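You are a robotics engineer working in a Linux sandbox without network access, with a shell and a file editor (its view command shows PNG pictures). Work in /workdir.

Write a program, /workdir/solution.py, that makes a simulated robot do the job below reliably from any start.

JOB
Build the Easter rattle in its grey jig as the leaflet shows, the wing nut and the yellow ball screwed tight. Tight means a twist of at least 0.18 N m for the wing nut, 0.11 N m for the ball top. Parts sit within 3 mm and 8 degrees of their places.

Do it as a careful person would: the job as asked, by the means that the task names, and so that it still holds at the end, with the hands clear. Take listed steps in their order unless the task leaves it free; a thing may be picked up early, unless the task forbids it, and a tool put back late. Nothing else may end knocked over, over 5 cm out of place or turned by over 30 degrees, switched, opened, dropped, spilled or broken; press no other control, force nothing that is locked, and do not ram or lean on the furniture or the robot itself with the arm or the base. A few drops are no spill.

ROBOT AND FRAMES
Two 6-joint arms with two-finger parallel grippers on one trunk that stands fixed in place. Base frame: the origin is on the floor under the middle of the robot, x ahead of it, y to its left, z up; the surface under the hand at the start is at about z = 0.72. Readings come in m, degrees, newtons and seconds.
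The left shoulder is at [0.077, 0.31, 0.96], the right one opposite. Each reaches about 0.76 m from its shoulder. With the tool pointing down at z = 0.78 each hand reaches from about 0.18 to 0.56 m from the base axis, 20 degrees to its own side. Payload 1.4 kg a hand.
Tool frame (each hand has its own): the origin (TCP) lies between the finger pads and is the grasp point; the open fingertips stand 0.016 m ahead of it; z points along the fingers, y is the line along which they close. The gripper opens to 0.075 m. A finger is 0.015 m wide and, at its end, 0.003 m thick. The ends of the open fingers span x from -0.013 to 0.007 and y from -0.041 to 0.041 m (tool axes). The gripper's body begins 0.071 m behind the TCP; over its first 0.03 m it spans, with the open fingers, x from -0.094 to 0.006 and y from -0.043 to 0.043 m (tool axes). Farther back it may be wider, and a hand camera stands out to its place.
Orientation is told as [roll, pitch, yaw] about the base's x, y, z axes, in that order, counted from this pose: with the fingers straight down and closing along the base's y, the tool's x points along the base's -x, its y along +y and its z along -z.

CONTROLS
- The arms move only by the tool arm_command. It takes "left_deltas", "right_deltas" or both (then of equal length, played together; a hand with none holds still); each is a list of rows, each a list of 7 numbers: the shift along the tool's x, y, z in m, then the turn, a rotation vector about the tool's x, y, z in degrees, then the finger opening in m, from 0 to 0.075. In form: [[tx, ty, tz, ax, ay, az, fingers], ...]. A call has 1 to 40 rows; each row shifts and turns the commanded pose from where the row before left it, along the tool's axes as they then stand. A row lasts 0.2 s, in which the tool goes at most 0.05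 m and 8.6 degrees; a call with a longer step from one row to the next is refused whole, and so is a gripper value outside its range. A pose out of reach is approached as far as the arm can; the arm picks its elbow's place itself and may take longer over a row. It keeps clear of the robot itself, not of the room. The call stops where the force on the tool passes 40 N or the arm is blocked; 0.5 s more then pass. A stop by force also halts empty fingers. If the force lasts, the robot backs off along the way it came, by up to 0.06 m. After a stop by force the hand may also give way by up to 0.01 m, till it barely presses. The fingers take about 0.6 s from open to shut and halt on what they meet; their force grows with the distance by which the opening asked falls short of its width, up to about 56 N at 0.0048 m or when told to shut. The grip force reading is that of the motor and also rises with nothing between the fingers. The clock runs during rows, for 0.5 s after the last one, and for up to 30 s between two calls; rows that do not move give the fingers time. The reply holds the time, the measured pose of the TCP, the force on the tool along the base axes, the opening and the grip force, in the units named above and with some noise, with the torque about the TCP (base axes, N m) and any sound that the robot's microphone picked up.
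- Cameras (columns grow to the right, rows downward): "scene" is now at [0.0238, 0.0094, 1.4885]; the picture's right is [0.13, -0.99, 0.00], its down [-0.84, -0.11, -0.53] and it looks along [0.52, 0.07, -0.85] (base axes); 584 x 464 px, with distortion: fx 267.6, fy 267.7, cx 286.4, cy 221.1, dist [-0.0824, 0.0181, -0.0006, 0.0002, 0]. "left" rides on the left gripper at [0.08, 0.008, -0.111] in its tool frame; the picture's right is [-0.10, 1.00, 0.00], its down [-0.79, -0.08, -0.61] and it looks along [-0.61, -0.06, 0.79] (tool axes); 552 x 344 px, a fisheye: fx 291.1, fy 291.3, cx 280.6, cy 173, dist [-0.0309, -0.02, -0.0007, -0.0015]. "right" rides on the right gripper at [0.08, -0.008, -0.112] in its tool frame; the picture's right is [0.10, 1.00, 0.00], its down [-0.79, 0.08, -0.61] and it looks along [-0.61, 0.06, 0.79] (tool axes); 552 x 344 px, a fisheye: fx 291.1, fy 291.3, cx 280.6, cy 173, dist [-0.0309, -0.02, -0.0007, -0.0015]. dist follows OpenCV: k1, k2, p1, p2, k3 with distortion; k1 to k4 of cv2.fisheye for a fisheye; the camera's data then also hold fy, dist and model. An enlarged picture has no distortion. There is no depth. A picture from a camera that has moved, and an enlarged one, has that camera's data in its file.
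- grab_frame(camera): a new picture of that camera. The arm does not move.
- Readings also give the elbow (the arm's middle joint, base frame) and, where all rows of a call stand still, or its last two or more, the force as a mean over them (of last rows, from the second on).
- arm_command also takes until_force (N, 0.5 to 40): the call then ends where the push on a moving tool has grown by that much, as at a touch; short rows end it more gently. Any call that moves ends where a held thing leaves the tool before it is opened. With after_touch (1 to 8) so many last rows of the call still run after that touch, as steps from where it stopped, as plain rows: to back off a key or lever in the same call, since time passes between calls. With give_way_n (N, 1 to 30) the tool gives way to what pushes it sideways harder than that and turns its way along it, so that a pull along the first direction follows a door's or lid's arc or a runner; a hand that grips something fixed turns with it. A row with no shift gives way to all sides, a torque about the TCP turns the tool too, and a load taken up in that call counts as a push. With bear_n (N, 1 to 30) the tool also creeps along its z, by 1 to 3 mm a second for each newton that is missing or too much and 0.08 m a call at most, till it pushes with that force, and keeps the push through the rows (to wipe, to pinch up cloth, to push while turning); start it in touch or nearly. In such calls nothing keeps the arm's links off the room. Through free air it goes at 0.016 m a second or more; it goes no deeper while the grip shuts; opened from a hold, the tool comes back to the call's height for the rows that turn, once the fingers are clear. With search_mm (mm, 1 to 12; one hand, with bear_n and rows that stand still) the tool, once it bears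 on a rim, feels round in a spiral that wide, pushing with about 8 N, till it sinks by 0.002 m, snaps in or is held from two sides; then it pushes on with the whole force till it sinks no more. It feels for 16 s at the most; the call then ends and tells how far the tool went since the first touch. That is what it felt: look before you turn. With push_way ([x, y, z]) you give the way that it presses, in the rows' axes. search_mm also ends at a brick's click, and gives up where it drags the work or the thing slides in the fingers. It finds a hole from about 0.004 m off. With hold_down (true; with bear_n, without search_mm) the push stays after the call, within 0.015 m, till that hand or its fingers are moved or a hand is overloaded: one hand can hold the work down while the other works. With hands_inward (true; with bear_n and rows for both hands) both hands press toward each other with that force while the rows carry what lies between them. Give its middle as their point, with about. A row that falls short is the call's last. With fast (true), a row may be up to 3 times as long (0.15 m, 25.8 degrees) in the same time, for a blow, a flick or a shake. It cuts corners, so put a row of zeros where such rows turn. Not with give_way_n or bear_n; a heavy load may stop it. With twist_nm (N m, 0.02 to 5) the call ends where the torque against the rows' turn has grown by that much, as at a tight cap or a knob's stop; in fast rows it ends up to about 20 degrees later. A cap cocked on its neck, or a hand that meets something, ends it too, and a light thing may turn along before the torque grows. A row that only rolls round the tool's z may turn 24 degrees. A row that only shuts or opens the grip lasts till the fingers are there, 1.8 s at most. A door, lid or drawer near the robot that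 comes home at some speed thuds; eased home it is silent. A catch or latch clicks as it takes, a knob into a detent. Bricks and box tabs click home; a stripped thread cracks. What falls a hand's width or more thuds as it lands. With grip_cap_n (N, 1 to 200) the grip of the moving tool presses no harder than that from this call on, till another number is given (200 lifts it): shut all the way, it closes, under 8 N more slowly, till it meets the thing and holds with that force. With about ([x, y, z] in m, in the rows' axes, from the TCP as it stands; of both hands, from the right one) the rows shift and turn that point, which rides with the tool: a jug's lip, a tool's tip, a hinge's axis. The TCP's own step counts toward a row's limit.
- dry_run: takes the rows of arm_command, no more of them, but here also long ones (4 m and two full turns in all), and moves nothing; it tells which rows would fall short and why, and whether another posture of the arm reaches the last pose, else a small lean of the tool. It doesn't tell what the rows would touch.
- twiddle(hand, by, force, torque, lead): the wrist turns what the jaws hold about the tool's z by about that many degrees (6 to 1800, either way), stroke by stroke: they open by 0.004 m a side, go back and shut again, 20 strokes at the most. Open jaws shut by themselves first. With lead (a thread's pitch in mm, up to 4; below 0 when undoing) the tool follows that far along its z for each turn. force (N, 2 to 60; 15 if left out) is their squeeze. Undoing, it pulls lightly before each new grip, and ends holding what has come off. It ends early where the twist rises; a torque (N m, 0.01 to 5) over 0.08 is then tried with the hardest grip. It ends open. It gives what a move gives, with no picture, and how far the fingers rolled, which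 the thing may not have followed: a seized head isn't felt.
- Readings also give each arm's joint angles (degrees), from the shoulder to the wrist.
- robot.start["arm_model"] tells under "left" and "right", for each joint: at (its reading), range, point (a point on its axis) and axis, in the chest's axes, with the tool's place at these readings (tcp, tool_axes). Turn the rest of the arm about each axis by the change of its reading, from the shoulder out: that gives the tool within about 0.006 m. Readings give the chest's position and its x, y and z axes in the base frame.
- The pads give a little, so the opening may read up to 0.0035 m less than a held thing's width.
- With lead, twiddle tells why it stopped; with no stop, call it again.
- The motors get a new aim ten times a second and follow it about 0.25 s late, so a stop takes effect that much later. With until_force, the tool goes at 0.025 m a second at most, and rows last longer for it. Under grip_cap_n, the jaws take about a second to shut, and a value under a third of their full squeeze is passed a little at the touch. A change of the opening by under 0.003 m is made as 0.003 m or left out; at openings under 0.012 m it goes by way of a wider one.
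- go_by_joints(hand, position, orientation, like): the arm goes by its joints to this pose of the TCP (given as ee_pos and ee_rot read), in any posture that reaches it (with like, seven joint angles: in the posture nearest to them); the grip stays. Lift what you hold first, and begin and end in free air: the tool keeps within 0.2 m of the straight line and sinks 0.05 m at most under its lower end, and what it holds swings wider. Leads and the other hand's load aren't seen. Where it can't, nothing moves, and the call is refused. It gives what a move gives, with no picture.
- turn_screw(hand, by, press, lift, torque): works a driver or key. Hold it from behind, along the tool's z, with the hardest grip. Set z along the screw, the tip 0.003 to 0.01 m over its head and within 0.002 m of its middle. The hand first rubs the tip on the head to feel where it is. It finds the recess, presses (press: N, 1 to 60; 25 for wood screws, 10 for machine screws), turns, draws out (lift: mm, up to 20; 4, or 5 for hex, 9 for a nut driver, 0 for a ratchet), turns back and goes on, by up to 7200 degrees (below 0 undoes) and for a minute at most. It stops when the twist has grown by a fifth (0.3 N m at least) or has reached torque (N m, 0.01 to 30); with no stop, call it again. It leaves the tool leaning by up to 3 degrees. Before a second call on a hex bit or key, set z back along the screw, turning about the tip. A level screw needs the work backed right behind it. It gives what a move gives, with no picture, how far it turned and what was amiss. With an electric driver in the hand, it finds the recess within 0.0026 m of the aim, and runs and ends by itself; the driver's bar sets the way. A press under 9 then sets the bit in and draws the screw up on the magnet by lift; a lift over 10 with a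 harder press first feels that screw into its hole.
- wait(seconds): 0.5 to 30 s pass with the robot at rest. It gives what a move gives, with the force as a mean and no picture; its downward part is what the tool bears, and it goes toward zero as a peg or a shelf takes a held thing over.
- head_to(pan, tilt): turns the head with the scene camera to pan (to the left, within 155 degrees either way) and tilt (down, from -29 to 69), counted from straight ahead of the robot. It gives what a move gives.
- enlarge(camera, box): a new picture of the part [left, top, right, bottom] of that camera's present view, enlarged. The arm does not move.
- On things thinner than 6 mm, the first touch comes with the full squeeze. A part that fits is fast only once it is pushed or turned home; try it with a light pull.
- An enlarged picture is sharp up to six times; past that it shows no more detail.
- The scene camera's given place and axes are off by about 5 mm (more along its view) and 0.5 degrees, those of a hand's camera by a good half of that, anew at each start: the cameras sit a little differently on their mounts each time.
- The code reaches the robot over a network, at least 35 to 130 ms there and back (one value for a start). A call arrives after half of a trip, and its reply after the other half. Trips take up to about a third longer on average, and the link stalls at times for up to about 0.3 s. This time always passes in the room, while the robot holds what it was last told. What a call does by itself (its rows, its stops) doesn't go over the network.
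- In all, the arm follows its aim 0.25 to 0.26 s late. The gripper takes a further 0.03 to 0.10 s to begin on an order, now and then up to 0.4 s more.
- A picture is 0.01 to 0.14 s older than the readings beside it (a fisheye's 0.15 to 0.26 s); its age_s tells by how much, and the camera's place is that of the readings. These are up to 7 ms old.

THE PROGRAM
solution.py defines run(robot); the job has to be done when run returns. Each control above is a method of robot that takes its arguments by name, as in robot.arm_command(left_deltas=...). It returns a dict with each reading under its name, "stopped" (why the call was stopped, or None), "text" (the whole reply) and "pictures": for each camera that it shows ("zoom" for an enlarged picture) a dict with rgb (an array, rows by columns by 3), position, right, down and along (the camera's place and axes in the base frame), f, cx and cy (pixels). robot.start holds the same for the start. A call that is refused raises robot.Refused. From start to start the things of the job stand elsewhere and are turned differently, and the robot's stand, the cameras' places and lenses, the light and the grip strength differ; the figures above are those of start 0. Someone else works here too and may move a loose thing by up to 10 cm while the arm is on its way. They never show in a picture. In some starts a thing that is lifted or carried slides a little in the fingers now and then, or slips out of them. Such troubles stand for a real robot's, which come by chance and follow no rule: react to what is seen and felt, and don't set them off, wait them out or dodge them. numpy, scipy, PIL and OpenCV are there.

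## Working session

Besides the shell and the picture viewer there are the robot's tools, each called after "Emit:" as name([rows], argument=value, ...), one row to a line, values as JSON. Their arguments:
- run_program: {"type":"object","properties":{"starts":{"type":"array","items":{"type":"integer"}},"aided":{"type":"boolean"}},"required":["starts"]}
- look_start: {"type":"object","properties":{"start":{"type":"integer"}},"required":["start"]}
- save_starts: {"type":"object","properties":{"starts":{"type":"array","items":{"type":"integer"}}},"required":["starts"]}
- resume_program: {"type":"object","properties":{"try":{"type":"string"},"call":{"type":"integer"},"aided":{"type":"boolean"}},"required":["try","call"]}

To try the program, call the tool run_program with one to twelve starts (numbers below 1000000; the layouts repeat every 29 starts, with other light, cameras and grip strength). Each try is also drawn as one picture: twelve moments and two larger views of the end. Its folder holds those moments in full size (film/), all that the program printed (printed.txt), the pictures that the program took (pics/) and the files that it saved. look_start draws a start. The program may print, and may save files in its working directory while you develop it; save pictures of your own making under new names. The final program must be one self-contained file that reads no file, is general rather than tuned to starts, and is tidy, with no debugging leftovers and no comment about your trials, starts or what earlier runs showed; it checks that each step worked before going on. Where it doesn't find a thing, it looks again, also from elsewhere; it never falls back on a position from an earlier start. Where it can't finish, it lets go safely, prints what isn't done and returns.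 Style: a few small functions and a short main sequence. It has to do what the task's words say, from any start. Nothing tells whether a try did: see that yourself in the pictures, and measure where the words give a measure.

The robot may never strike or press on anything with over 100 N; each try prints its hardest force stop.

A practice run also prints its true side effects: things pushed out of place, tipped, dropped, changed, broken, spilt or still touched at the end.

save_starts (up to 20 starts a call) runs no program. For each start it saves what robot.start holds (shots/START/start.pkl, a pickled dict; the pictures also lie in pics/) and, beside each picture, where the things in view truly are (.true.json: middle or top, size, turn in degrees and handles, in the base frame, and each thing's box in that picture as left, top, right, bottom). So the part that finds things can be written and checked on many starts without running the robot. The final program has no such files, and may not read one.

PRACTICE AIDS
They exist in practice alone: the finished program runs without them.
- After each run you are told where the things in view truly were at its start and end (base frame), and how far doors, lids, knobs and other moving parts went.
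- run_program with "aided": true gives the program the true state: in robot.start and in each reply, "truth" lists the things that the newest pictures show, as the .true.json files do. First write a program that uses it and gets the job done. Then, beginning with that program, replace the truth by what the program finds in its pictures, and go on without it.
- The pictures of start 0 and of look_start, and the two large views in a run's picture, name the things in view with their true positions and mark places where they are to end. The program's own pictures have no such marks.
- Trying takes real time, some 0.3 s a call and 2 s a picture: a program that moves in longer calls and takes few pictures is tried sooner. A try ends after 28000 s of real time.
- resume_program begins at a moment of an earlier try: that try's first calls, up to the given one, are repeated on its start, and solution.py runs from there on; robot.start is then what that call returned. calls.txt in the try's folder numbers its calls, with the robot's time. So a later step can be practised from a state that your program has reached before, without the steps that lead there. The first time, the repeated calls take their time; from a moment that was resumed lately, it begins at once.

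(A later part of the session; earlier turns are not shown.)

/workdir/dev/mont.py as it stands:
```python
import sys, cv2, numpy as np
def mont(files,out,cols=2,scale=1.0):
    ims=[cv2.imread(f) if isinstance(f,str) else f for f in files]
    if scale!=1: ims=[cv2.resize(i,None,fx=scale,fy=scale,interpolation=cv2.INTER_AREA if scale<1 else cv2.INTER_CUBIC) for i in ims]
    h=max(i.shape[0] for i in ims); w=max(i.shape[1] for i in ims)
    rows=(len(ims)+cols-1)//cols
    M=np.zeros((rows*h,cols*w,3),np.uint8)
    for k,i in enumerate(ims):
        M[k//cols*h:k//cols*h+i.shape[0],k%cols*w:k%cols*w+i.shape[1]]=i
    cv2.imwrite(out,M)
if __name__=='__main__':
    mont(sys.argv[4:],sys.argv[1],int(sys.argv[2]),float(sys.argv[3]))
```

Emit:
run_program(starts=[1,2,3,4,5,6,7,8,9,10,12,13], aided=true)

```text
start 1: the program ran to its end; ended at 11 s after 14 calls; force stops 0; side effects: none; picture: runs/006_start1/film.png
truly, at the start (base frame, m): rattle handle middle [0.45, -0.111, 0.789], turned -94.0 degrees; plain cheek middle [0.476, 0.573, 0.752], turned -39.0 degrees; cog wheel middle [0.326, 0.294, 0.732], turned 19.0 degrees; slotted end block middle [0.574, 0.335, 0.733], turned -2.0 degrees; wooden reed middle [0.454, -0.207, 0.753], turned -94.0 degrees; painted cheek middle [0.339, 0.488, 0.738], turned -90.0 degrees; wing nut middle [0.391, 0.17, 0.727], turned 177.0 degrees; ball top middle [0.535, -0.128, 0.734], turned -17.0 degrees; rooster body middle [0.437, -0.445, 0.746], turned -90.0 degrees; axle block middle [0.44, -0.59, 0.741], turned -90.0 degrees; cart wheel middle [0.56, -0.435, 0.769], turned -90.0 degrees; cart wheel middle [0.56, -0.37, 0.769], turned -90.0 degrees; linchpin middle [0.56, -0.495, 0.746], turned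 -90.0 degrees; linchpin middle [0.56, -0.545, 0.746], turned -90.0 degrees; wheel parts block middle [0.56, -0.485, 0.731], turned -90.0 degrees; cheek rest middle [0.384, 0.488, 0.727], turned -90.0 degrees
truly, at the end (base frame, m): rattle handle middle [0.45, -0.111, 0.789], turned -94.0 degrees; plain cheek middle [0.476, 0.573, 0.752], turned -39.0 degrees; cog wheel middle [0.326, 0.294, 0.732], turned 19.0 degrees; slotted end block middle [0.574, 0.335, 0.733], turned -2.0 degrees; wooden reed middle [0.454, -0.207, 0.753], turned -94.0 degrees; painted cheek middle [0.339, 0.488, 0.738], turned -90.0 degrees; wing nut middle [0.391, 0.17, 0.727], turned 177.0 degrees; ball top middle [0.535, -0.128, 0.734], turned -17.0 degrees; cheek rest middle [0.384, 0.488, 0.727], turned -90.0 degrees; rooster body middle [0.437, -0.445, 0.746], turned -90.0 degrees; axle block middle [0.44, -0.59, 0.741], turned -90.0 degrees; cart wheel middle [0.56, -0.435, 0.769], turned -90.0 degrees; linchpin middle [0.56, -0.495, 0.746], turned -90.0 degrees; linchpin middle [0.56, -0.545, 0.746], turned -90.0 degrees; drawbar grip middle [0.56, -0.595, 0.755], turned -90.0 degrees; wheel parts block middle [0.56, -0.485, 0.731], turned -90.0 degrees
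None [array([-0.0011, -0.0032,  0.0003]), array([-0.0009,  0.0006,  0.0003])]

start 2: the program ran to its end; ended at 11 s after 14 calls; force stops 0; side effects: none; picture: runs/006_start2/film.png
truly, at the start (base frame, m): rattle handle middle [0.379, -0.185, 0.789], turned -84.0 degrees; plain cheek middle [0.576, 0.224, 0.756], turned -47.0 degrees; cog wheel middle [0.335, 0.093, 0.732], turned 11.0 degrees; slotted end block middle [0.348, -0.05, 0.733], turned 142.0 degrees; wooden reed middle [0.4, -0.278, 0.753], turned -84.0 degrees; painted cheek middle [0.428, 0.202, 0.738], turned -83.0 degrees; wing nut middle [0.333, 0.219, 0.727], turned -117.0 degrees; ball top middle [0.617, -0.058, 0.734], turned 3.0 degrees; rattle parts block middle [0.366, -0.247, 0.735], turned -84.0 degrees; cheek rest middle [0.473, 0.208, 0.727], turned -83.0 degrees
truly, at the end (base frame, m): rattle handle middle [0.379, -0.185, 0.789], turned -84.0 degrees; plain cheek middle [0.576, 0.224, 0.756], turned -47.0 degrees; cog wheel middle [0.335, 0.093, 0.732], turned 11.0 degrees; slotted end block middle [0.348, -0.05, 0.733], turned 142.0 degrees; wooden reed middle [0.4, -0.278, 0.753], turned -84.0 degrees; painted cheek middle [0.428, 0.202, 0.738], turned -83.0 degrees; wing nut middle [0.333, 0.219, 0.727], turned -117.0 degrees; ball top middle [0.617, -0.058, 0.734], turned 3.0 degrees; rooster body middle [0.437, -0.595, 0.746], turned -90.0 degrees; rattle parts block middle [0.366, -0.247, 0.735], turned -84.0 degrees; axle block middle [0.44, -0.74, 0.741], turned -90.0 degrees; cart wheel middle [0.56, -0.52, 0.769], turned -90.0 degrees; cart wheel middle [0.56, -0.585, 0.769], turned -90.0 degrees; linchpin middle [0.56, -0.645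, 0.746], turned -90.0 degrees
None [array([ 0.0003, -0.0001,  0.0008]), array([-0.001 ,  0.0024,  0.0011])]

start 3: the program ran to its end; ended at 11 s after 14 calls; force stops 0; side effects: none; picture: runs/006_start3/film.png
truly, at the start (base frame, m): rattle handle middle [0.478, -0.137, 0.789], turned -98.0 degrees; plain cheek middle [0.608, 0.489, 0.756], turned -5.0 degrees; cog wheel middle [0.452, -0.032, 0.732], turned 155.0 degrees; slotted end block middle [0.576, -0.135, 0.733], turned -135.0 degrees; wooden reed middle [0.474, -0.233, 0.753], turned -98.0 degrees; painted cheek middle [0.464, 0.487, 0.738], turned -105.0 degrees; wing nut middle [0.399, 0.284, 0.727], turned -45.0 degrees; ball top middle [0.433, 0.074, 0.734], turned 53.0 degrees; rooster body middle [0.487, -0.495, 0.746], turned -90.0 degrees; axle block middle [0.49, -0.64, 0.741], turned -90.0 degrees; cart wheel middle [0.61, -0.485, 0.769], turned -90.0 degrees; cart wheel middle [0.61, -0.42, 0.769], turned -90.0 degrees; rattle parts block middle [0.449, -0.194, 0.735], turned -98.0 degrees; linchpin middle [0.61, -0.545, 0.746], turned -90.0 degrees; wheel parts block middle [0.61, -0.535, 0.731], turned -90.0 degrees; linchpin middle [0.61, -0.595, 0.746], turned -90.0 degrees
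truly, at the end (base frame, m): rattle handle middle [0.478, -0.137, 0.789], turned -98.0 degrees; plain cheek middle [0.608, 0.489, 0.756], turned -5.0 degrees; cog wheel middle [0.452, -0.032, 0.732], turned 155.0 degrees; slotted end block middle [0.576, -0.135, 0.733], turned -135.0 degrees; wooden reed middle [0.474, -0.233, 0.753], turned -98.0 degrees; painted cheek middle [0.464, 0.487, 0.738], turned -105.0 degrees; wing nut middle [0.399, 0.284, 0.727], turned -45.0 degrees; ball top middle [0.433, 0.074, 0.734], turned 53.0 degrees; rooster body middle [0.487, -0.495, 0.746], turned -90.0 degrees; cheek rest middle [0.507, 0.476, 0.727], turned -105.0 degrees; axle block middle [0.49, -0.64, 0.741], turned -90.0 degrees
None [array([-0.0011, -0.0019,  0.002 ]), array([-0.0002,  0.0011,  0.0007])]

start 4: the program ran to its end; ended at 11 s after 14 calls; force stops 0; side effects: none; picture: runs/006_start4/film.png
truly, at the start (base frame, m): rattle handle middle [0.465, -0.165, 0.789], turned -92.0 degrees; plain cheek middle [0.525, 0.354, 0.761], turned 78.0 degrees; cog wheel middle [0.622, 0.232, 0.732], turned 86.0 degrees; slotted end block middle [0.61, 0.161, 0.733], turned 23.0 degrees; wooden reed middle [0.471, -0.26, 0.753], turned -92.0 degrees; painted cheek middle [0.455, 0.416, 0.738], turned -111.0 degrees; wing nut middle [0.381, 0.171, 0.727], turned -48.0 degrees; ball top middle [0.381, 0.066, 0.734], turned -148.0 degrees; rattle parts block middle [0.443, -0.224, 0.735], turned -92.0 degrees; cheek rest middle [0.497, 0.4, 0.727], turned -111.0 degrees
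truly, at the end (base frame, m): rattle handle middle [0.465, -0.165, 0.789], turned -92.0 degrees; plain cheek middle [0.525, 0.354, 0.761], turned 78.0 degrees; cog wheel middle [0.622, 0.232, 0.732], turned 86.0 degrees; slotted end block middle [0.61, 0.161, 0.733], turned 23.0 degrees; wooden reed middle [0.471, -0.26, 0.753], turned -92.0 degrees; painted cheek middle [0.455, 0.416, 0.738], turned -111.0 degrees; wing nut middle [0.381, 0.171, 0.727], turned -48.0 degrees; ball top middle [0.381, 0.066, 0.734], turned -148.0 degrees; rooster body middle [0.437, -0.545, 0.746], turned -90.0 degrees; axle block middle [0.44, -0.69, 0.741], turned -90.0 degrees; cheek rest middle [0.497, 0.4, 0.727], turned -111.0 degrees; cart wheel middle [0.56, -0.535, 0.769], turned -90.0 degrees; cart wheel middle [0.56, -0.47, 0.769], turned -90.0 degrees; linchpin middle [0.56, -0.595, 0.746], turned -90.0 degrees; rattle parts block middle [0.443, -0.224, 0.735], turned -92.0 degrees; wheel parts block middle [0.56, -0.585, 0.731], turned -90.0 degrees
None [array([-0.0001, -0.0019,  0.0011]), array([-0.0003,  0.0004,  0.0013])]

start 5: the program ran to its end; ended at 11 s after 14 calls; force stops 0; side effects: none; picture: runs/006_start5/film.png
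truly, at the start (base frame, m): rattle handle middle [0.531, -0.101, 0.789], turned -124.0 degrees; plain cheek middle [0.561, 0.439, 0.761], turned 105.0 degrees; cog wheel middle [0.63, 0.073, 0.732], turned 38.0 degrees; slotted end block middle [0.384, 0.269, 0.733], turned 174.0 degrees; wooden reed middle [0.486, -0.185, 0.753], turned -124.0 degrees; painted cheek middle [0.478, 0.535, 0.738], turned -116.0 degrees; wing nut middle [0.344, 0.399, 0.727], turned 28.0 degrees; ball top middle [0.371, 0.043, 0.734], turned -132.0 degrees; rattle parts block middle [0.481, -0.139, 0.735], turned -124.0 degrees; cheek rest middle [0.518, 0.516, 0.727], turned -116.0 degrees
truly, at the end (base frame, m): rattle handle middle [0.531, -0.101, 0.789], turned -124.0 degrees; plain cheek middle [0.561, 0.439, 0.761], turned 105.0 degrees; cog wheel middle [0.63, 0.073, 0.732], turned 38.0 degrees; slotted end block middle [0.384, 0.269, 0.733], turned 174.0 degrees; wooden reed middle [0.486, -0.185, 0.753], turned -124.0 degrees; painted cheek middle [0.478, 0.535, 0.738], turned -116.0 degrees; wing nut middle [0.344, 0.399, 0.727], turned 28.0 degrees; ball top middle [0.371, 0.043, 0.734], turned -132.0 degrees; rooster body middle [0.437, -0.445, 0.746], turned -90.0 degrees; axle block middle [0.44, -0.59, 0.741], turned -90.0 degrees; cheek rest middle [0.518, 0.516, 0.727], turned -116.0 degrees; cart wheel middle [0.56, -0.435, 0.769], turned -90.0 degrees; linchpin middle [0.56, -0.495, 0.746], turned -90.0 degrees; linchpin middle [0.56, -0.545, 0.746], turned -90.0 degrees; drawbar grip middle [0.56, -0.595, 0.755], turned -90.0 degrees; wheel parts block middle [0.56, -0.485, 0.731], turned -90.0 degrees
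None [array([ 0.0001, -0.0015,  0.0003]), array([ 0.0001, -0.    , -0.0014])]

start 6: the program ran to its end; ended at 11 s after 14 calls; force stops 0; side effects: none; picture: runs/006_start6/film.png
truly, at the start (base frame, m): rattle handle middle [0.498, -0.207, 0.789], turned -92.0 degrees; plain cheek middle [0.548, 0.256, 0.751], turned -106.0 degrees; cog wheel middle [0.433, 0.202, 0.732], turned 26.0 degrees; slotted end block middle [0.376, 0.072, 0.733], turned 109.0 degrees; wooden reed middle [0.506, -0.302, 0.753], turned -92.0 degrees; painted cheek middle [0.354, 0.349, 0.738], turned -79.0 degrees; wing nut middle [0.632, -0.001, 0.727], turned -79.0 degrees; ball top middle [0.324, 0.168, 0.734], turned 170.0 degrees; cheek rest middle [0.398, 0.358, 0.727], turned -79.0 degrees; rattle parts block middle [0.477, -0.266, 0.735], turned -92.0 degrees
truly, at the end (base frame, m): rattle handle middle [0.498, -0.207, 0.789], turned -92.0 degrees; plain cheek middle [0.548, 0.256, 0.751], turned -106.0 degrees; cog wheel middle [0.433, 0.202, 0.732], turned 26.0 degrees; slotted end block middle [0.376, 0.072, 0.733], turned 109.0 degrees; wooden reed middle [0.506, -0.302, 0.753], turned -92.0 degrees; painted cheek middle [0.354, 0.349, 0.738], turned -79.0 degrees; wing nut middle [0.632, -0.001, 0.727], turned -79.0 degrees; ball top middle [0.324, 0.168, 0.734], turned 170.0 degrees; rooster body middle [0.437, -0.545, 0.746], turned -90.0 degrees; cheek rest middle [0.398, 0.358, 0.727], turned -79.0 degrees; axle block middle [0.44, -0.69, 0.741], turned -90.0 degrees; cart wheel middle [0.56, -0.47, 0.769], turned -90.0 degrees; cart wheel middle [0.56, -0.535, 0.769], turned -90.0 degrees; rattle parts block middle [0.477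, -0.266, 0.735], turned -92.0 degrees; linchpin middle [0.56, -0.595, 0.746], turned -90.0 degrees; wheel parts block middle [0.56, -0.585, 0.731], turned -90.0 degrees
None [array([-0.0014,  0.    ,  0.    ]), array([-0.0005,  0.0018,  0.0023])]

start 7: the program ran to its end; ended at 11 s after 14 calls; force stops 0; side effects: none; picture: runs/006_start7/film.png
truly, at the start (base frame, m): rattle handle middle [0.405, -0.107, 0.789], turned -97.0 degrees; plain cheek middle [0.54, 0.39, 0.756], turned 27.0 degrees; cog wheel middle [0.379, -0.002, 0.732], turned 46.0 degrees; slotted end block middle [0.483, 0.271, 0.733], turned 2.0 degrees; wooden reed middle [0.402, -0.202, 0.753], turned -97.0 degrees; painted cheek middle [0.387, 0.42, 0.738], turned -99.0 degrees; wing nut middle [0.338, 0.211, 0.727], turned 41.0 degrees; ball top middle [0.586, -0.09, 0.734], turned 65.0 degrees; rattle parts block middle [0.377, -0.164, 0.735], turned -97.0 degrees; cheek rest middle [0.431, 0.413, 0.727], turned -99.0 degrees
truly, at the end (base frame, m): rattle handle middle [0.405, -0.107, 0.789], turned -97.0 degrees; plain cheek middle [0.54, 0.39, 0.756], turned 27.0 degrees; cog wheel middle [0.379, -0.002, 0.732], turned 46.0 degrees; slotted end block middle [0.483, 0.271, 0.733], turned 2.0 degrees; wooden reed middle [0.402, -0.202, 0.753], turned -97.0 degrees; painted cheek middle [0.387, 0.42, 0.738], turned -99.0 degrees; wing nut middle [0.338, 0.211, 0.727], turned 41.0 degrees; ball top middle [0.586, -0.09, 0.734], turned 65.0 degrees; rooster body middle [0.437, -0.545, 0.746], turned -90.0 degrees; cheek rest middle [0.431, 0.413, 0.727], turned -99.0 degrees; axle block middle [0.44, -0.69, 0.741], turned -90.0 degrees; cart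 wheel middle [0.56, -0.535, 0.769], turned -90.0 degrees; cart wheel middle [0.56, -0.47, 0.769], turned -90.0 degrees; linchpin middle [0.56, -0.595, 0.746], turned -90.0 degrees; wheel parts block middle [0.56, -0.585, 0.731], turned -90.0 degrees; linchpin middle [0.56, -0.645, 0.746], turned -90.0 degrees
None [array([ 0.001 , -0.0009,  0.0016]), array([-0.001 , -0.0001, -0.0008])]

start 8: the program ran to its end; ended at 11 s after 14 calls; force stops 0; side effects: none; picture: runs/006_start8/film.png
truly, at the start (base frame, m): rattle handle middle [0.494, -0.077, 0.789], turned -92.0 degrees; plain cheek middle [0.535, 0.491, 0.751], turned 1.0 degrees; cog wheel middle [0.521, 0.354, 0.732], turned -26.0 degrees; slotted end block middle [0.414, 0.267, 0.733], turned -87.0 degrees; wooden reed middle [0.501, -0.173, 0.753], turned -92.0 degrees; painted cheek middle [0.392, 0.506, 0.738], turned -93.0 degrees; wing nut middle [0.439, 0.2, 0.727], turned -159.0 degrees; ball top middle [0.666, 0.14, 0.734], turned -133.0 degrees; rattle parts block middle [0.472, -0.137, 0.735], turned -92.0 degrees; cheek rest middle [0.437, 0.504, 0.727], turned -93.0 degrees
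truly, at the end (base frame, m): rattle handle middle [0.494, -0.077, 0.789], turned -92.0 degrees; plain cheek middle [0.535, 0.491, 0.751], turned 1.0 degrees; cog wheel middle [0.521, 0.354, 0.732], turned -26.0 degrees; slotted end block middle [0.414, 0.267, 0.733], turned -87.0 degrees; wooden reed middle [0.501, -0.173, 0.753], turned -92.0 degrees; painted cheek middle [0.392, 0.506, 0.738], turned -93.0 degrees; wing nut middle [0.439, 0.2, 0.727], turned -159.0 degrees; ball top middle [0.666, 0.14, 0.734], turned -133.0 degrees; cheek rest middle [0.437, 0.504, 0.727], turned -93.0 degrees; rooster body middle [0.487, -0.445, 0.746], turned -90.0 degrees; axle block middle [0.49, -0.59, 0.741], turned -90.0 degrees
None [array([-0.0009, -0.0008, -0.0008]), array([-0.0007,  0.0014, -0.0008])]

start 9: the program ran to its end; ended at 12 s after 14 calls; force stops 0; side effects: none; picture: runs/006_start9/film.png
truly, at the start (base frame, m): rattle handle middle [0.409, -0.238, 0.789], turned -96.0 degrees; plain cheek middle [0.559, 0.388, 0.761], turned 111.0 degrees; cog wheel middle [0.347, 0.203, 0.732], turned 3.0 degrees; slotted end block middle [0.391, 0.013, 0.733], turned 117.0 degrees; wooden reed middle [0.409, -0.334, 0.753], turned -96.0 degrees; painted cheek middle [0.494, 0.317, 0.738], turned -72.0 degrees; wing nut middle [0.634, 0.037, 0.727], turned -127.0 degrees; ball top middle [0.556, 0.169, 0.734], turned -33.0 degrees; rattle parts block middle [0.383, -0.296, 0.735], turned -96.0 degrees; cheek rest middle [0.537, 0.331, 0.727], turned -72.0 degrees
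truly, at the end (base frame, m): rattle handle middle [0.409, -0.238, 0.789], turned -96.0 degrees; plain cheek middle [0.559, 0.388, 0.761], turned 111.0 degrees; cog wheel middle [0.347, 0.203, 0.732], turned 3.0 degrees; slotted end block middle [0.391, 0.013, 0.733], turned 117.0 degrees; wooden reed middle [0.409, -0.334, 0.753], turned -96.0 degrees; painted cheek middle [0.494, 0.317, 0.738], turned -72.0 degrees; wing nut middle [0.634, 0.037, 0.727], turned -127.0 degrees; ball top middle [0.556, 0.169, 0.734], turned -33.0 degrees; rooster body middle [0.437, -0.595, 0.746], turned -90.0 degrees; rattle parts block middle [0.383, -0.296, 0.735], turned -96.0 degrees; axle block middle [0.44, -0.74, 0.741], turned -90.0 degrees; cart wheel middle [0.56, -0.52, 0.769], turned -90.0 degrees; cart wheel middle [0.56, -0.585, 0.769], turned -90.0 degrees; linchpin middle [0.56, -0.645, 0.746], turned -90.0 degrees; cheek rest middle [0.537, 0.331, 0.727], turned -72.0 degrees; wheel parts block middle [0.56, -0.635, 0.731], turned -90.0 degrees
None [array([-0.0014, -0.0011, -0.0003]), array([-0.0006,  0.0009,  0.0003])]

start 10: the program ran to its end; ended at 11 s after 14 calls; force stops 0; side effects: none; picture: runs/006_start10/film.png
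truly, at the start (base frame, m): rattle handle middle [0.547, -0.271, 0.789], turned -115.0 degrees; plain cheek middle [0.562, 0.418, 0.755], turned -106.0 degrees; cog wheel middle [0.418, 0.163, 0.732], turned -64.0 degrees; slotted end block middle [0.384, -0.093, 0.733], turned -10.0 degrees; wooden reed middle [0.515, -0.361, 0.753], turned -115.0 degrees; painted cheek middle [0.433, 0.351, 0.738], turned -81.0 degrees; wing nut middle [0.603, 0.117, 0.727], turned -127.0 degrees; ball top middle [0.421, -0.01, 0.734], turned -132.0 degrees; cheek rest middle [0.478, 0.358, 0.727], turned -81.0 degrees; rattle parts block middle [0.503, -0.316, 0.735], turned -115.0 degrees; cart wheel middle [0.56, -0.52, 0.769], turned -90.0 degrees
truly, at the end (base frame, m): rattle handle middle [0.547, -0.271, 0.789], turned -115.0 degrees; plain cheek middle [0.562, 0.418, 0.755], turned -106.0 degrees; cog wheel middle [0.418, 0.163, 0.732], turned -64.0 degrees; slotted end block middle [0.384, -0.093, 0.733], turned -10.0 degrees; wooden reed middle [0.515, -0.361, 0.753], turned -115.0 degrees; painted cheek middle [0.433, 0.351, 0.738], turned -81.0 degrees; wing nut middle [0.603, 0.117, 0.727], turned -127.0 degrees; ball top middle [0.421, -0.01, 0.734], turned -132.0 degrees; rooster body middle [0.437, -0.595, 0.746], turned -90.0 degrees; cheek rest middle [0.478, 0.358, 0.727], turned -81.0 degrees; axle block middle [0.44, -0.74, 0.741], turned -90.0 degrees; cart wheel middle [0.56, -0.52, 0.769], turned -90.0 degrees; cart wheel middle [0.56, -0.585, 0.769], turned -90.0 degrees; rattle parts block middle [0.503, -0.316, 0.735], turned -115.0 degrees; linchpin middle [0.56, -0.645, 0.746], turned -90.0 degrees; wheel parts block middle [0.56, -0.635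, 0.731], turned -90.0 degrees
None [array([ 0.0002, -0.0017,  0.0008]), array([0.0006, 0.0005, 0.0002])]

start 12: the program ran to its end; ended at 11 s after 14 calls; force stops 0; side effects: none; picture: runs/006_start12/film.png
truly, at the start (base frame, m): rattle handle middle [0.415, -0.135, 0.789], turned -58.0 degrees; plain cheek middle [0.592, 0.109, 0.752], turned -117.0 degrees; cog wheel middle [0.429, 0.034, 0.732], turned 23.0 degrees; slotted end block middle [0.325, 0.305, 0.733], turned 25.0 degrees; wooden reed middle [0.474, -0.21, 0.753], turned -58.0 degrees; painted cheek middle [0.48, 0.403, 0.738], turned -119.0 degrees; wing nut middle [0.374, 0.158, 0.727], turned 138.0 degrees; ball top middle [0.61, -0.133, 0.734], turned -85.0 degrees; rattle parts block middle [0.43, -0.197, 0.735], turned -58.0 degrees
truly, at the end (base frame, m): rattle handle middle [0.415, -0.135, 0.789], turned -58.0 degrees; plain cheek middle [0.592, 0.109, 0.752], turned -117.0 degrees; cog wheel middle [0.429, 0.034, 0.732], turned 23.0 degrees; slotted end block middle [0.325, 0.305, 0.733], turned 25.0 degrees; wooden reed middle [0.474, -0.21, 0.753], turned -58.0 degrees; painted cheek middle [0.48, 0.403, 0.738], turned -119.0 degrees; wing nut middle [0.374, 0.158, 0.727], turned 138.0 degrees; ball top middle [0.61, -0.133, 0.734], turned -85.0 degrees; rooster body middle [0.437, -0.545, 0.746], turned -90.0 degrees; axle block middle [0.44, -0.69, 0.741], turned -90.0 degrees; cart wheel middle [0.56, -0.535, 0.769], turned -90.0 degrees; cart wheel middle [0.56, -0.47, 0.769], turned -90.0 degrees; cheek rest middle [0.519, 0.382, 0.727], turned -119.0 degrees; linchpin middle [0.56, -0.595, 0.746], turned -90.0 degrees; wheel parts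 block middle [0.56, -0.585, 0.731], turned -90.0 degrees; linchpin middle [0.56, -0.645, 0.746], turned -90.0 degrees
None [array([-0.0017, -0.0009,  0.    ]), array([-0.0013,  0.0022,  0.002 ])]

start 13: the program ran to its end; ended at 10 s after 14 calls; force stops 0; side effects: none; picture: runs/006_start13/film.png
truly, at the start (base frame, m): rattle handle middle [0.295, -0.379, 0.789], turned -107.0 degrees; plain cheek middle [0.721, -0.124, 0.761], turned 14.0 degrees; cog wheel middle [0.493, -0.161, 0.732], turned -151.0 degrees; slotted end block middle [0.477, -0.433, 0.733], turned -122.0 degrees; wooden reed middle [0.277, -0.473, 0.753], turned -107.0 degrees; painted cheek middle [0.664, -0.012, 0.738], turned -129.0 degrees; wing nut middle [0.527, -0.35, 0.727], turned 104.0 degrees; ball top middle [0.362, -0.216, 0.734], turned 89.0 degrees; rattle parts block middle [0.259, -0.431, 0.735], turned -107.0 degrees; cart wheel middle [0.205, -0.658, 0.769], turned -135.0 degrees; rooster body middle [0.065, -0.623, 0.746], turned -135.0 degrees
truly, at the end (base frame, m): rattle handle middle [0.295, -0.379, 0.789], turned -107.0 degrees; plain cheek middle [0.721, -0.124, 0.761], turned 14.0 degrees; cog wheel middle [0.493, -0.161, 0.732], turned -151.0 degrees; slotted end block middle [0.477, -0.433, 0.733], turned -122.0 degrees; wooden reed middle [0.277, -0.473, 0.753], turned -107.0 degrees; painted cheek middle [0.664, -0.012, 0.738], turned -129.0 degrees; wing nut middle [0.527, -0.35, 0.727], turned 104.0 degrees; ball top middle [0.362, -0.216, 0.734], turned 89.0 degrees; cart wheel middle [0.205, -0.658, 0.769], turned -135.0 degrees; rattle parts block middle [0.259, -0.431, 0.735], turned -107.0 degrees; cart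 wheel middle [0.159, -0.704, 0.769], turned -135.0 degrees; rooster body middle [0.065, -0.623, 0.746], turned -135.0 degrees; linchpin middle [0.117, -0.746, 0.746], turned -135.0 degrees; wheel parts block middle [0.124, -0.739, 0.731], turned -135.0 degrees; linchpin middle [0.081, -0.781, 0.746], turned -135.0 degrees; axle block middle [-0.035, -0.728, 0.741], turned -135.0 degrees
None [array([ 0.0004, -0.0007,  0.0002]), array([-0.0006,  0.0017, -0.0002])]
```

```bash
cd /workdir
python3 - <<'EOF'
import pickle,sys,glob; sys.path.insert(0,'dev')
from mont import mont
import cv2
ims=[]
for s in(2,5,8,13):
    S=pickle.load(open(f'runs/006_start{s}/shots.pkl','rb'))
    ims+=[cv2.imread(sorted(glob.glob(f'runs/006_start{s}/pics/*scene.png'))[-1])]+[S[i]['rgb'][...,::-1] for i in(0,1,3)]
mont(ims,'/tmp/a.png',4,0.75)
EOF
```

```text
(no output)
```

View /tmp/a.png

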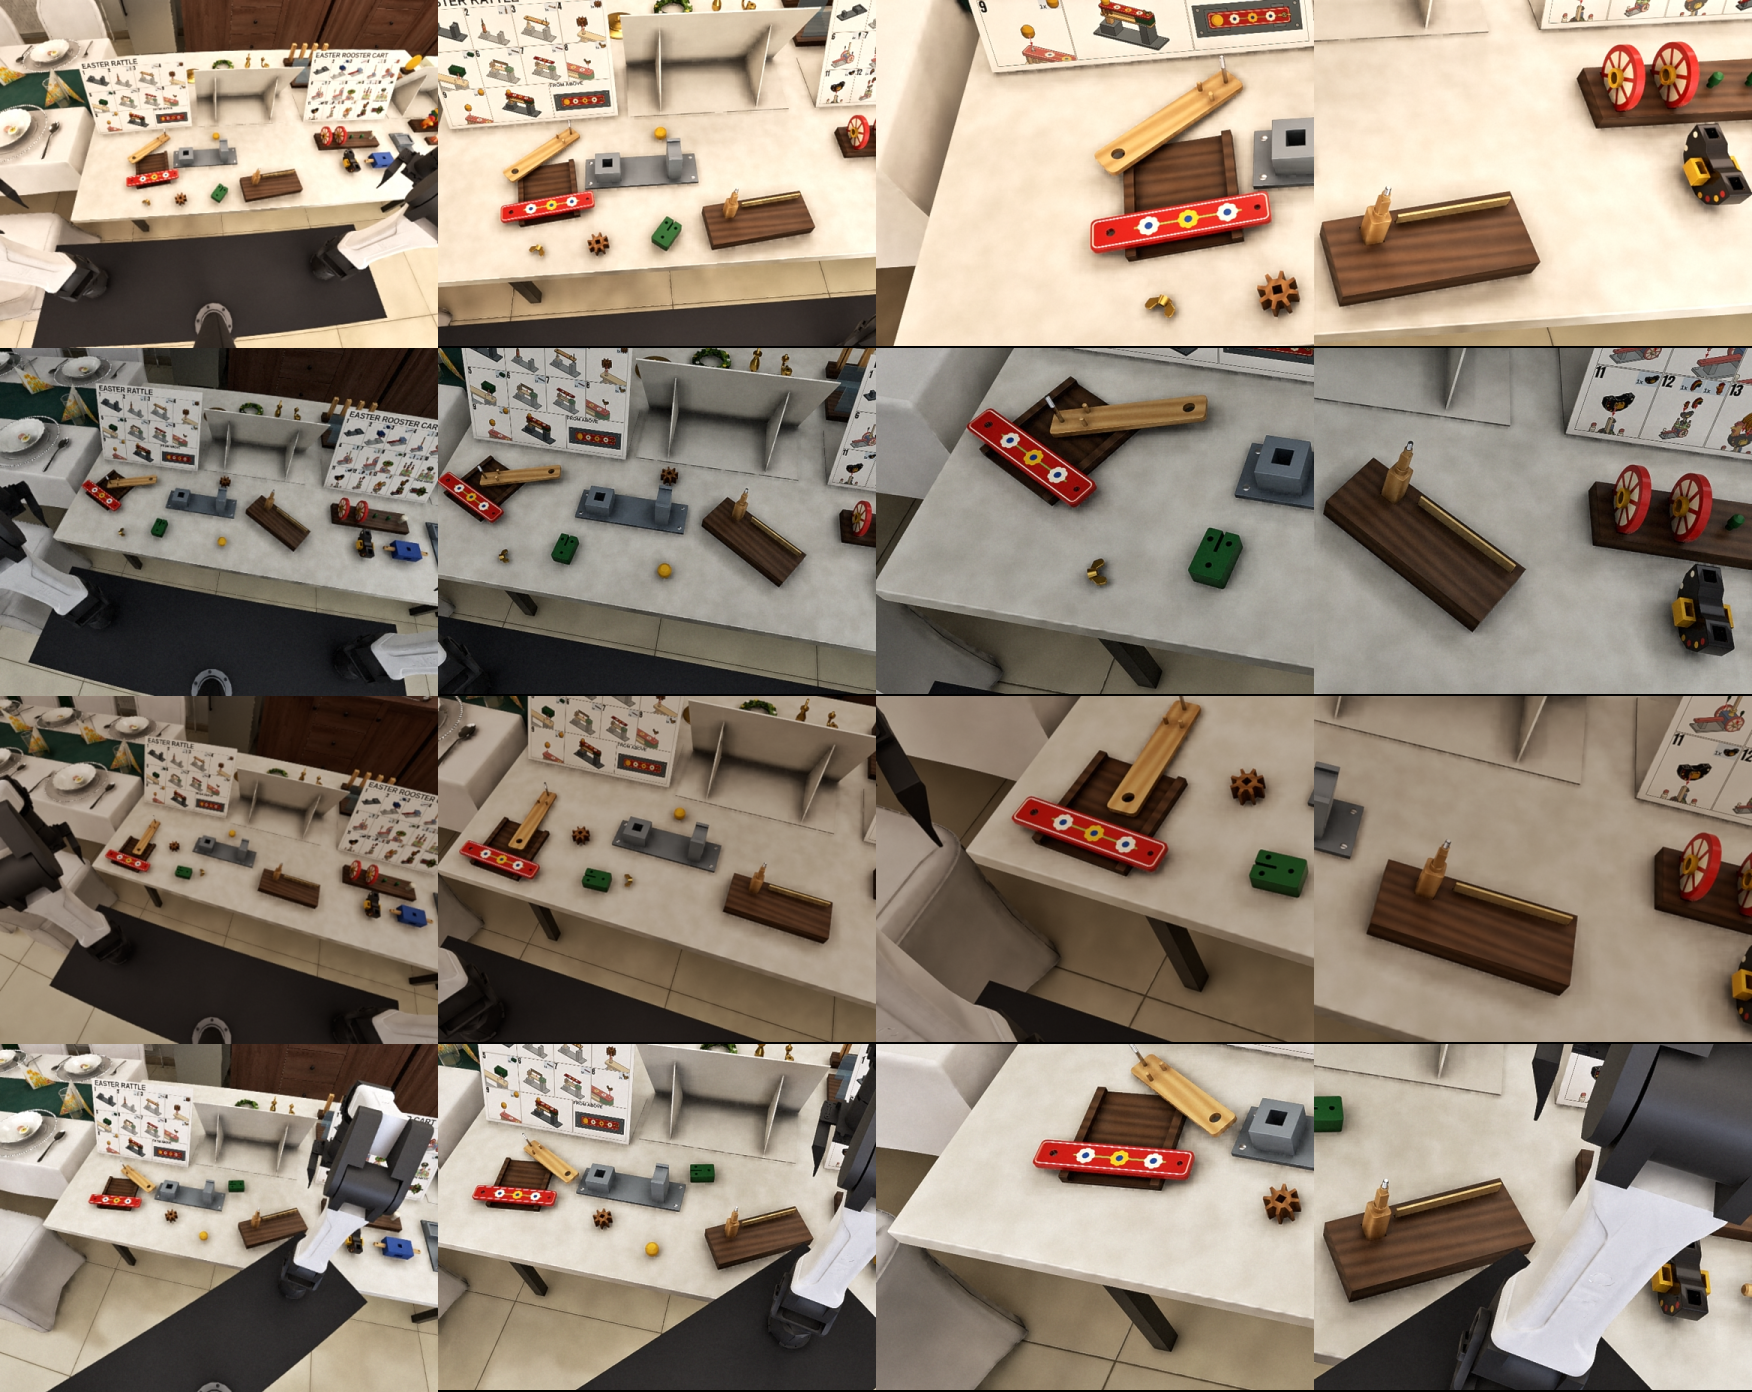

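```bash
cd /workdir; ls; wc -l dev/*.py; cat solution.py
```

```text
dev
pics
runs
shots
solution.py
start0
   41 dev/ba.py
   31 dev/ex.py
   64 dev/kin.py
   36 dev/models.py
   12 dev/mont.py
    6 dev/showshots.py
   28 dev/t1.py
   33 dev/t2.py
   26 dev/t3.py
   23 dev/t4.py
   45 dev/t5.py
  242 dev/vis.py
  587 total
import sys
sys.path.insert(0,'/workdir/dev')
from ex import *
def run(robot):
    e=Ex(robot); rows={}
    for h,s in(('left',1),('right',-1)):
        R=rz(55*s); T=pose(np.array([0.06,0.3*s,0.97])+R@[0.25,0,0],R@DOWN)
        rows[h+'_deltas']=rows_between(e.cmd[h],T,0.075,nmin=20); e.cmd[h]=T
    e.last=robot.arm_command(**rows); print(e.last['stopped'],[read_pose(e.last,h)[:3,3]-e.cmd[h][:3,3] for h in e.cmd])
    R=rz(robot.start['head pan, tilt'][0])
    e.zoom('scene',cube([0.55,0,0.72],[.25,.45,0])@R.T,'wide')
    e.last=robot.grab_frame(camera='scene') and e.last
    for y in(0.33,0,-0.33):
        e.zoom('scene',cube([0.52,y,0.72],[.22,.22,0])@R.T,'tile')
    for h in e.cmd:
        for w in(0.06,0.02):
            e.last=robot.arm_command(**{h+'_deltas':[[0,0,0,0,0,0,w]]*3}); e.w[h]=w
            e.zoom(h,ap(e.cmd[h],cube([-0.005,0,0],[.012,.042,.018])),'own')
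    e.save()
```

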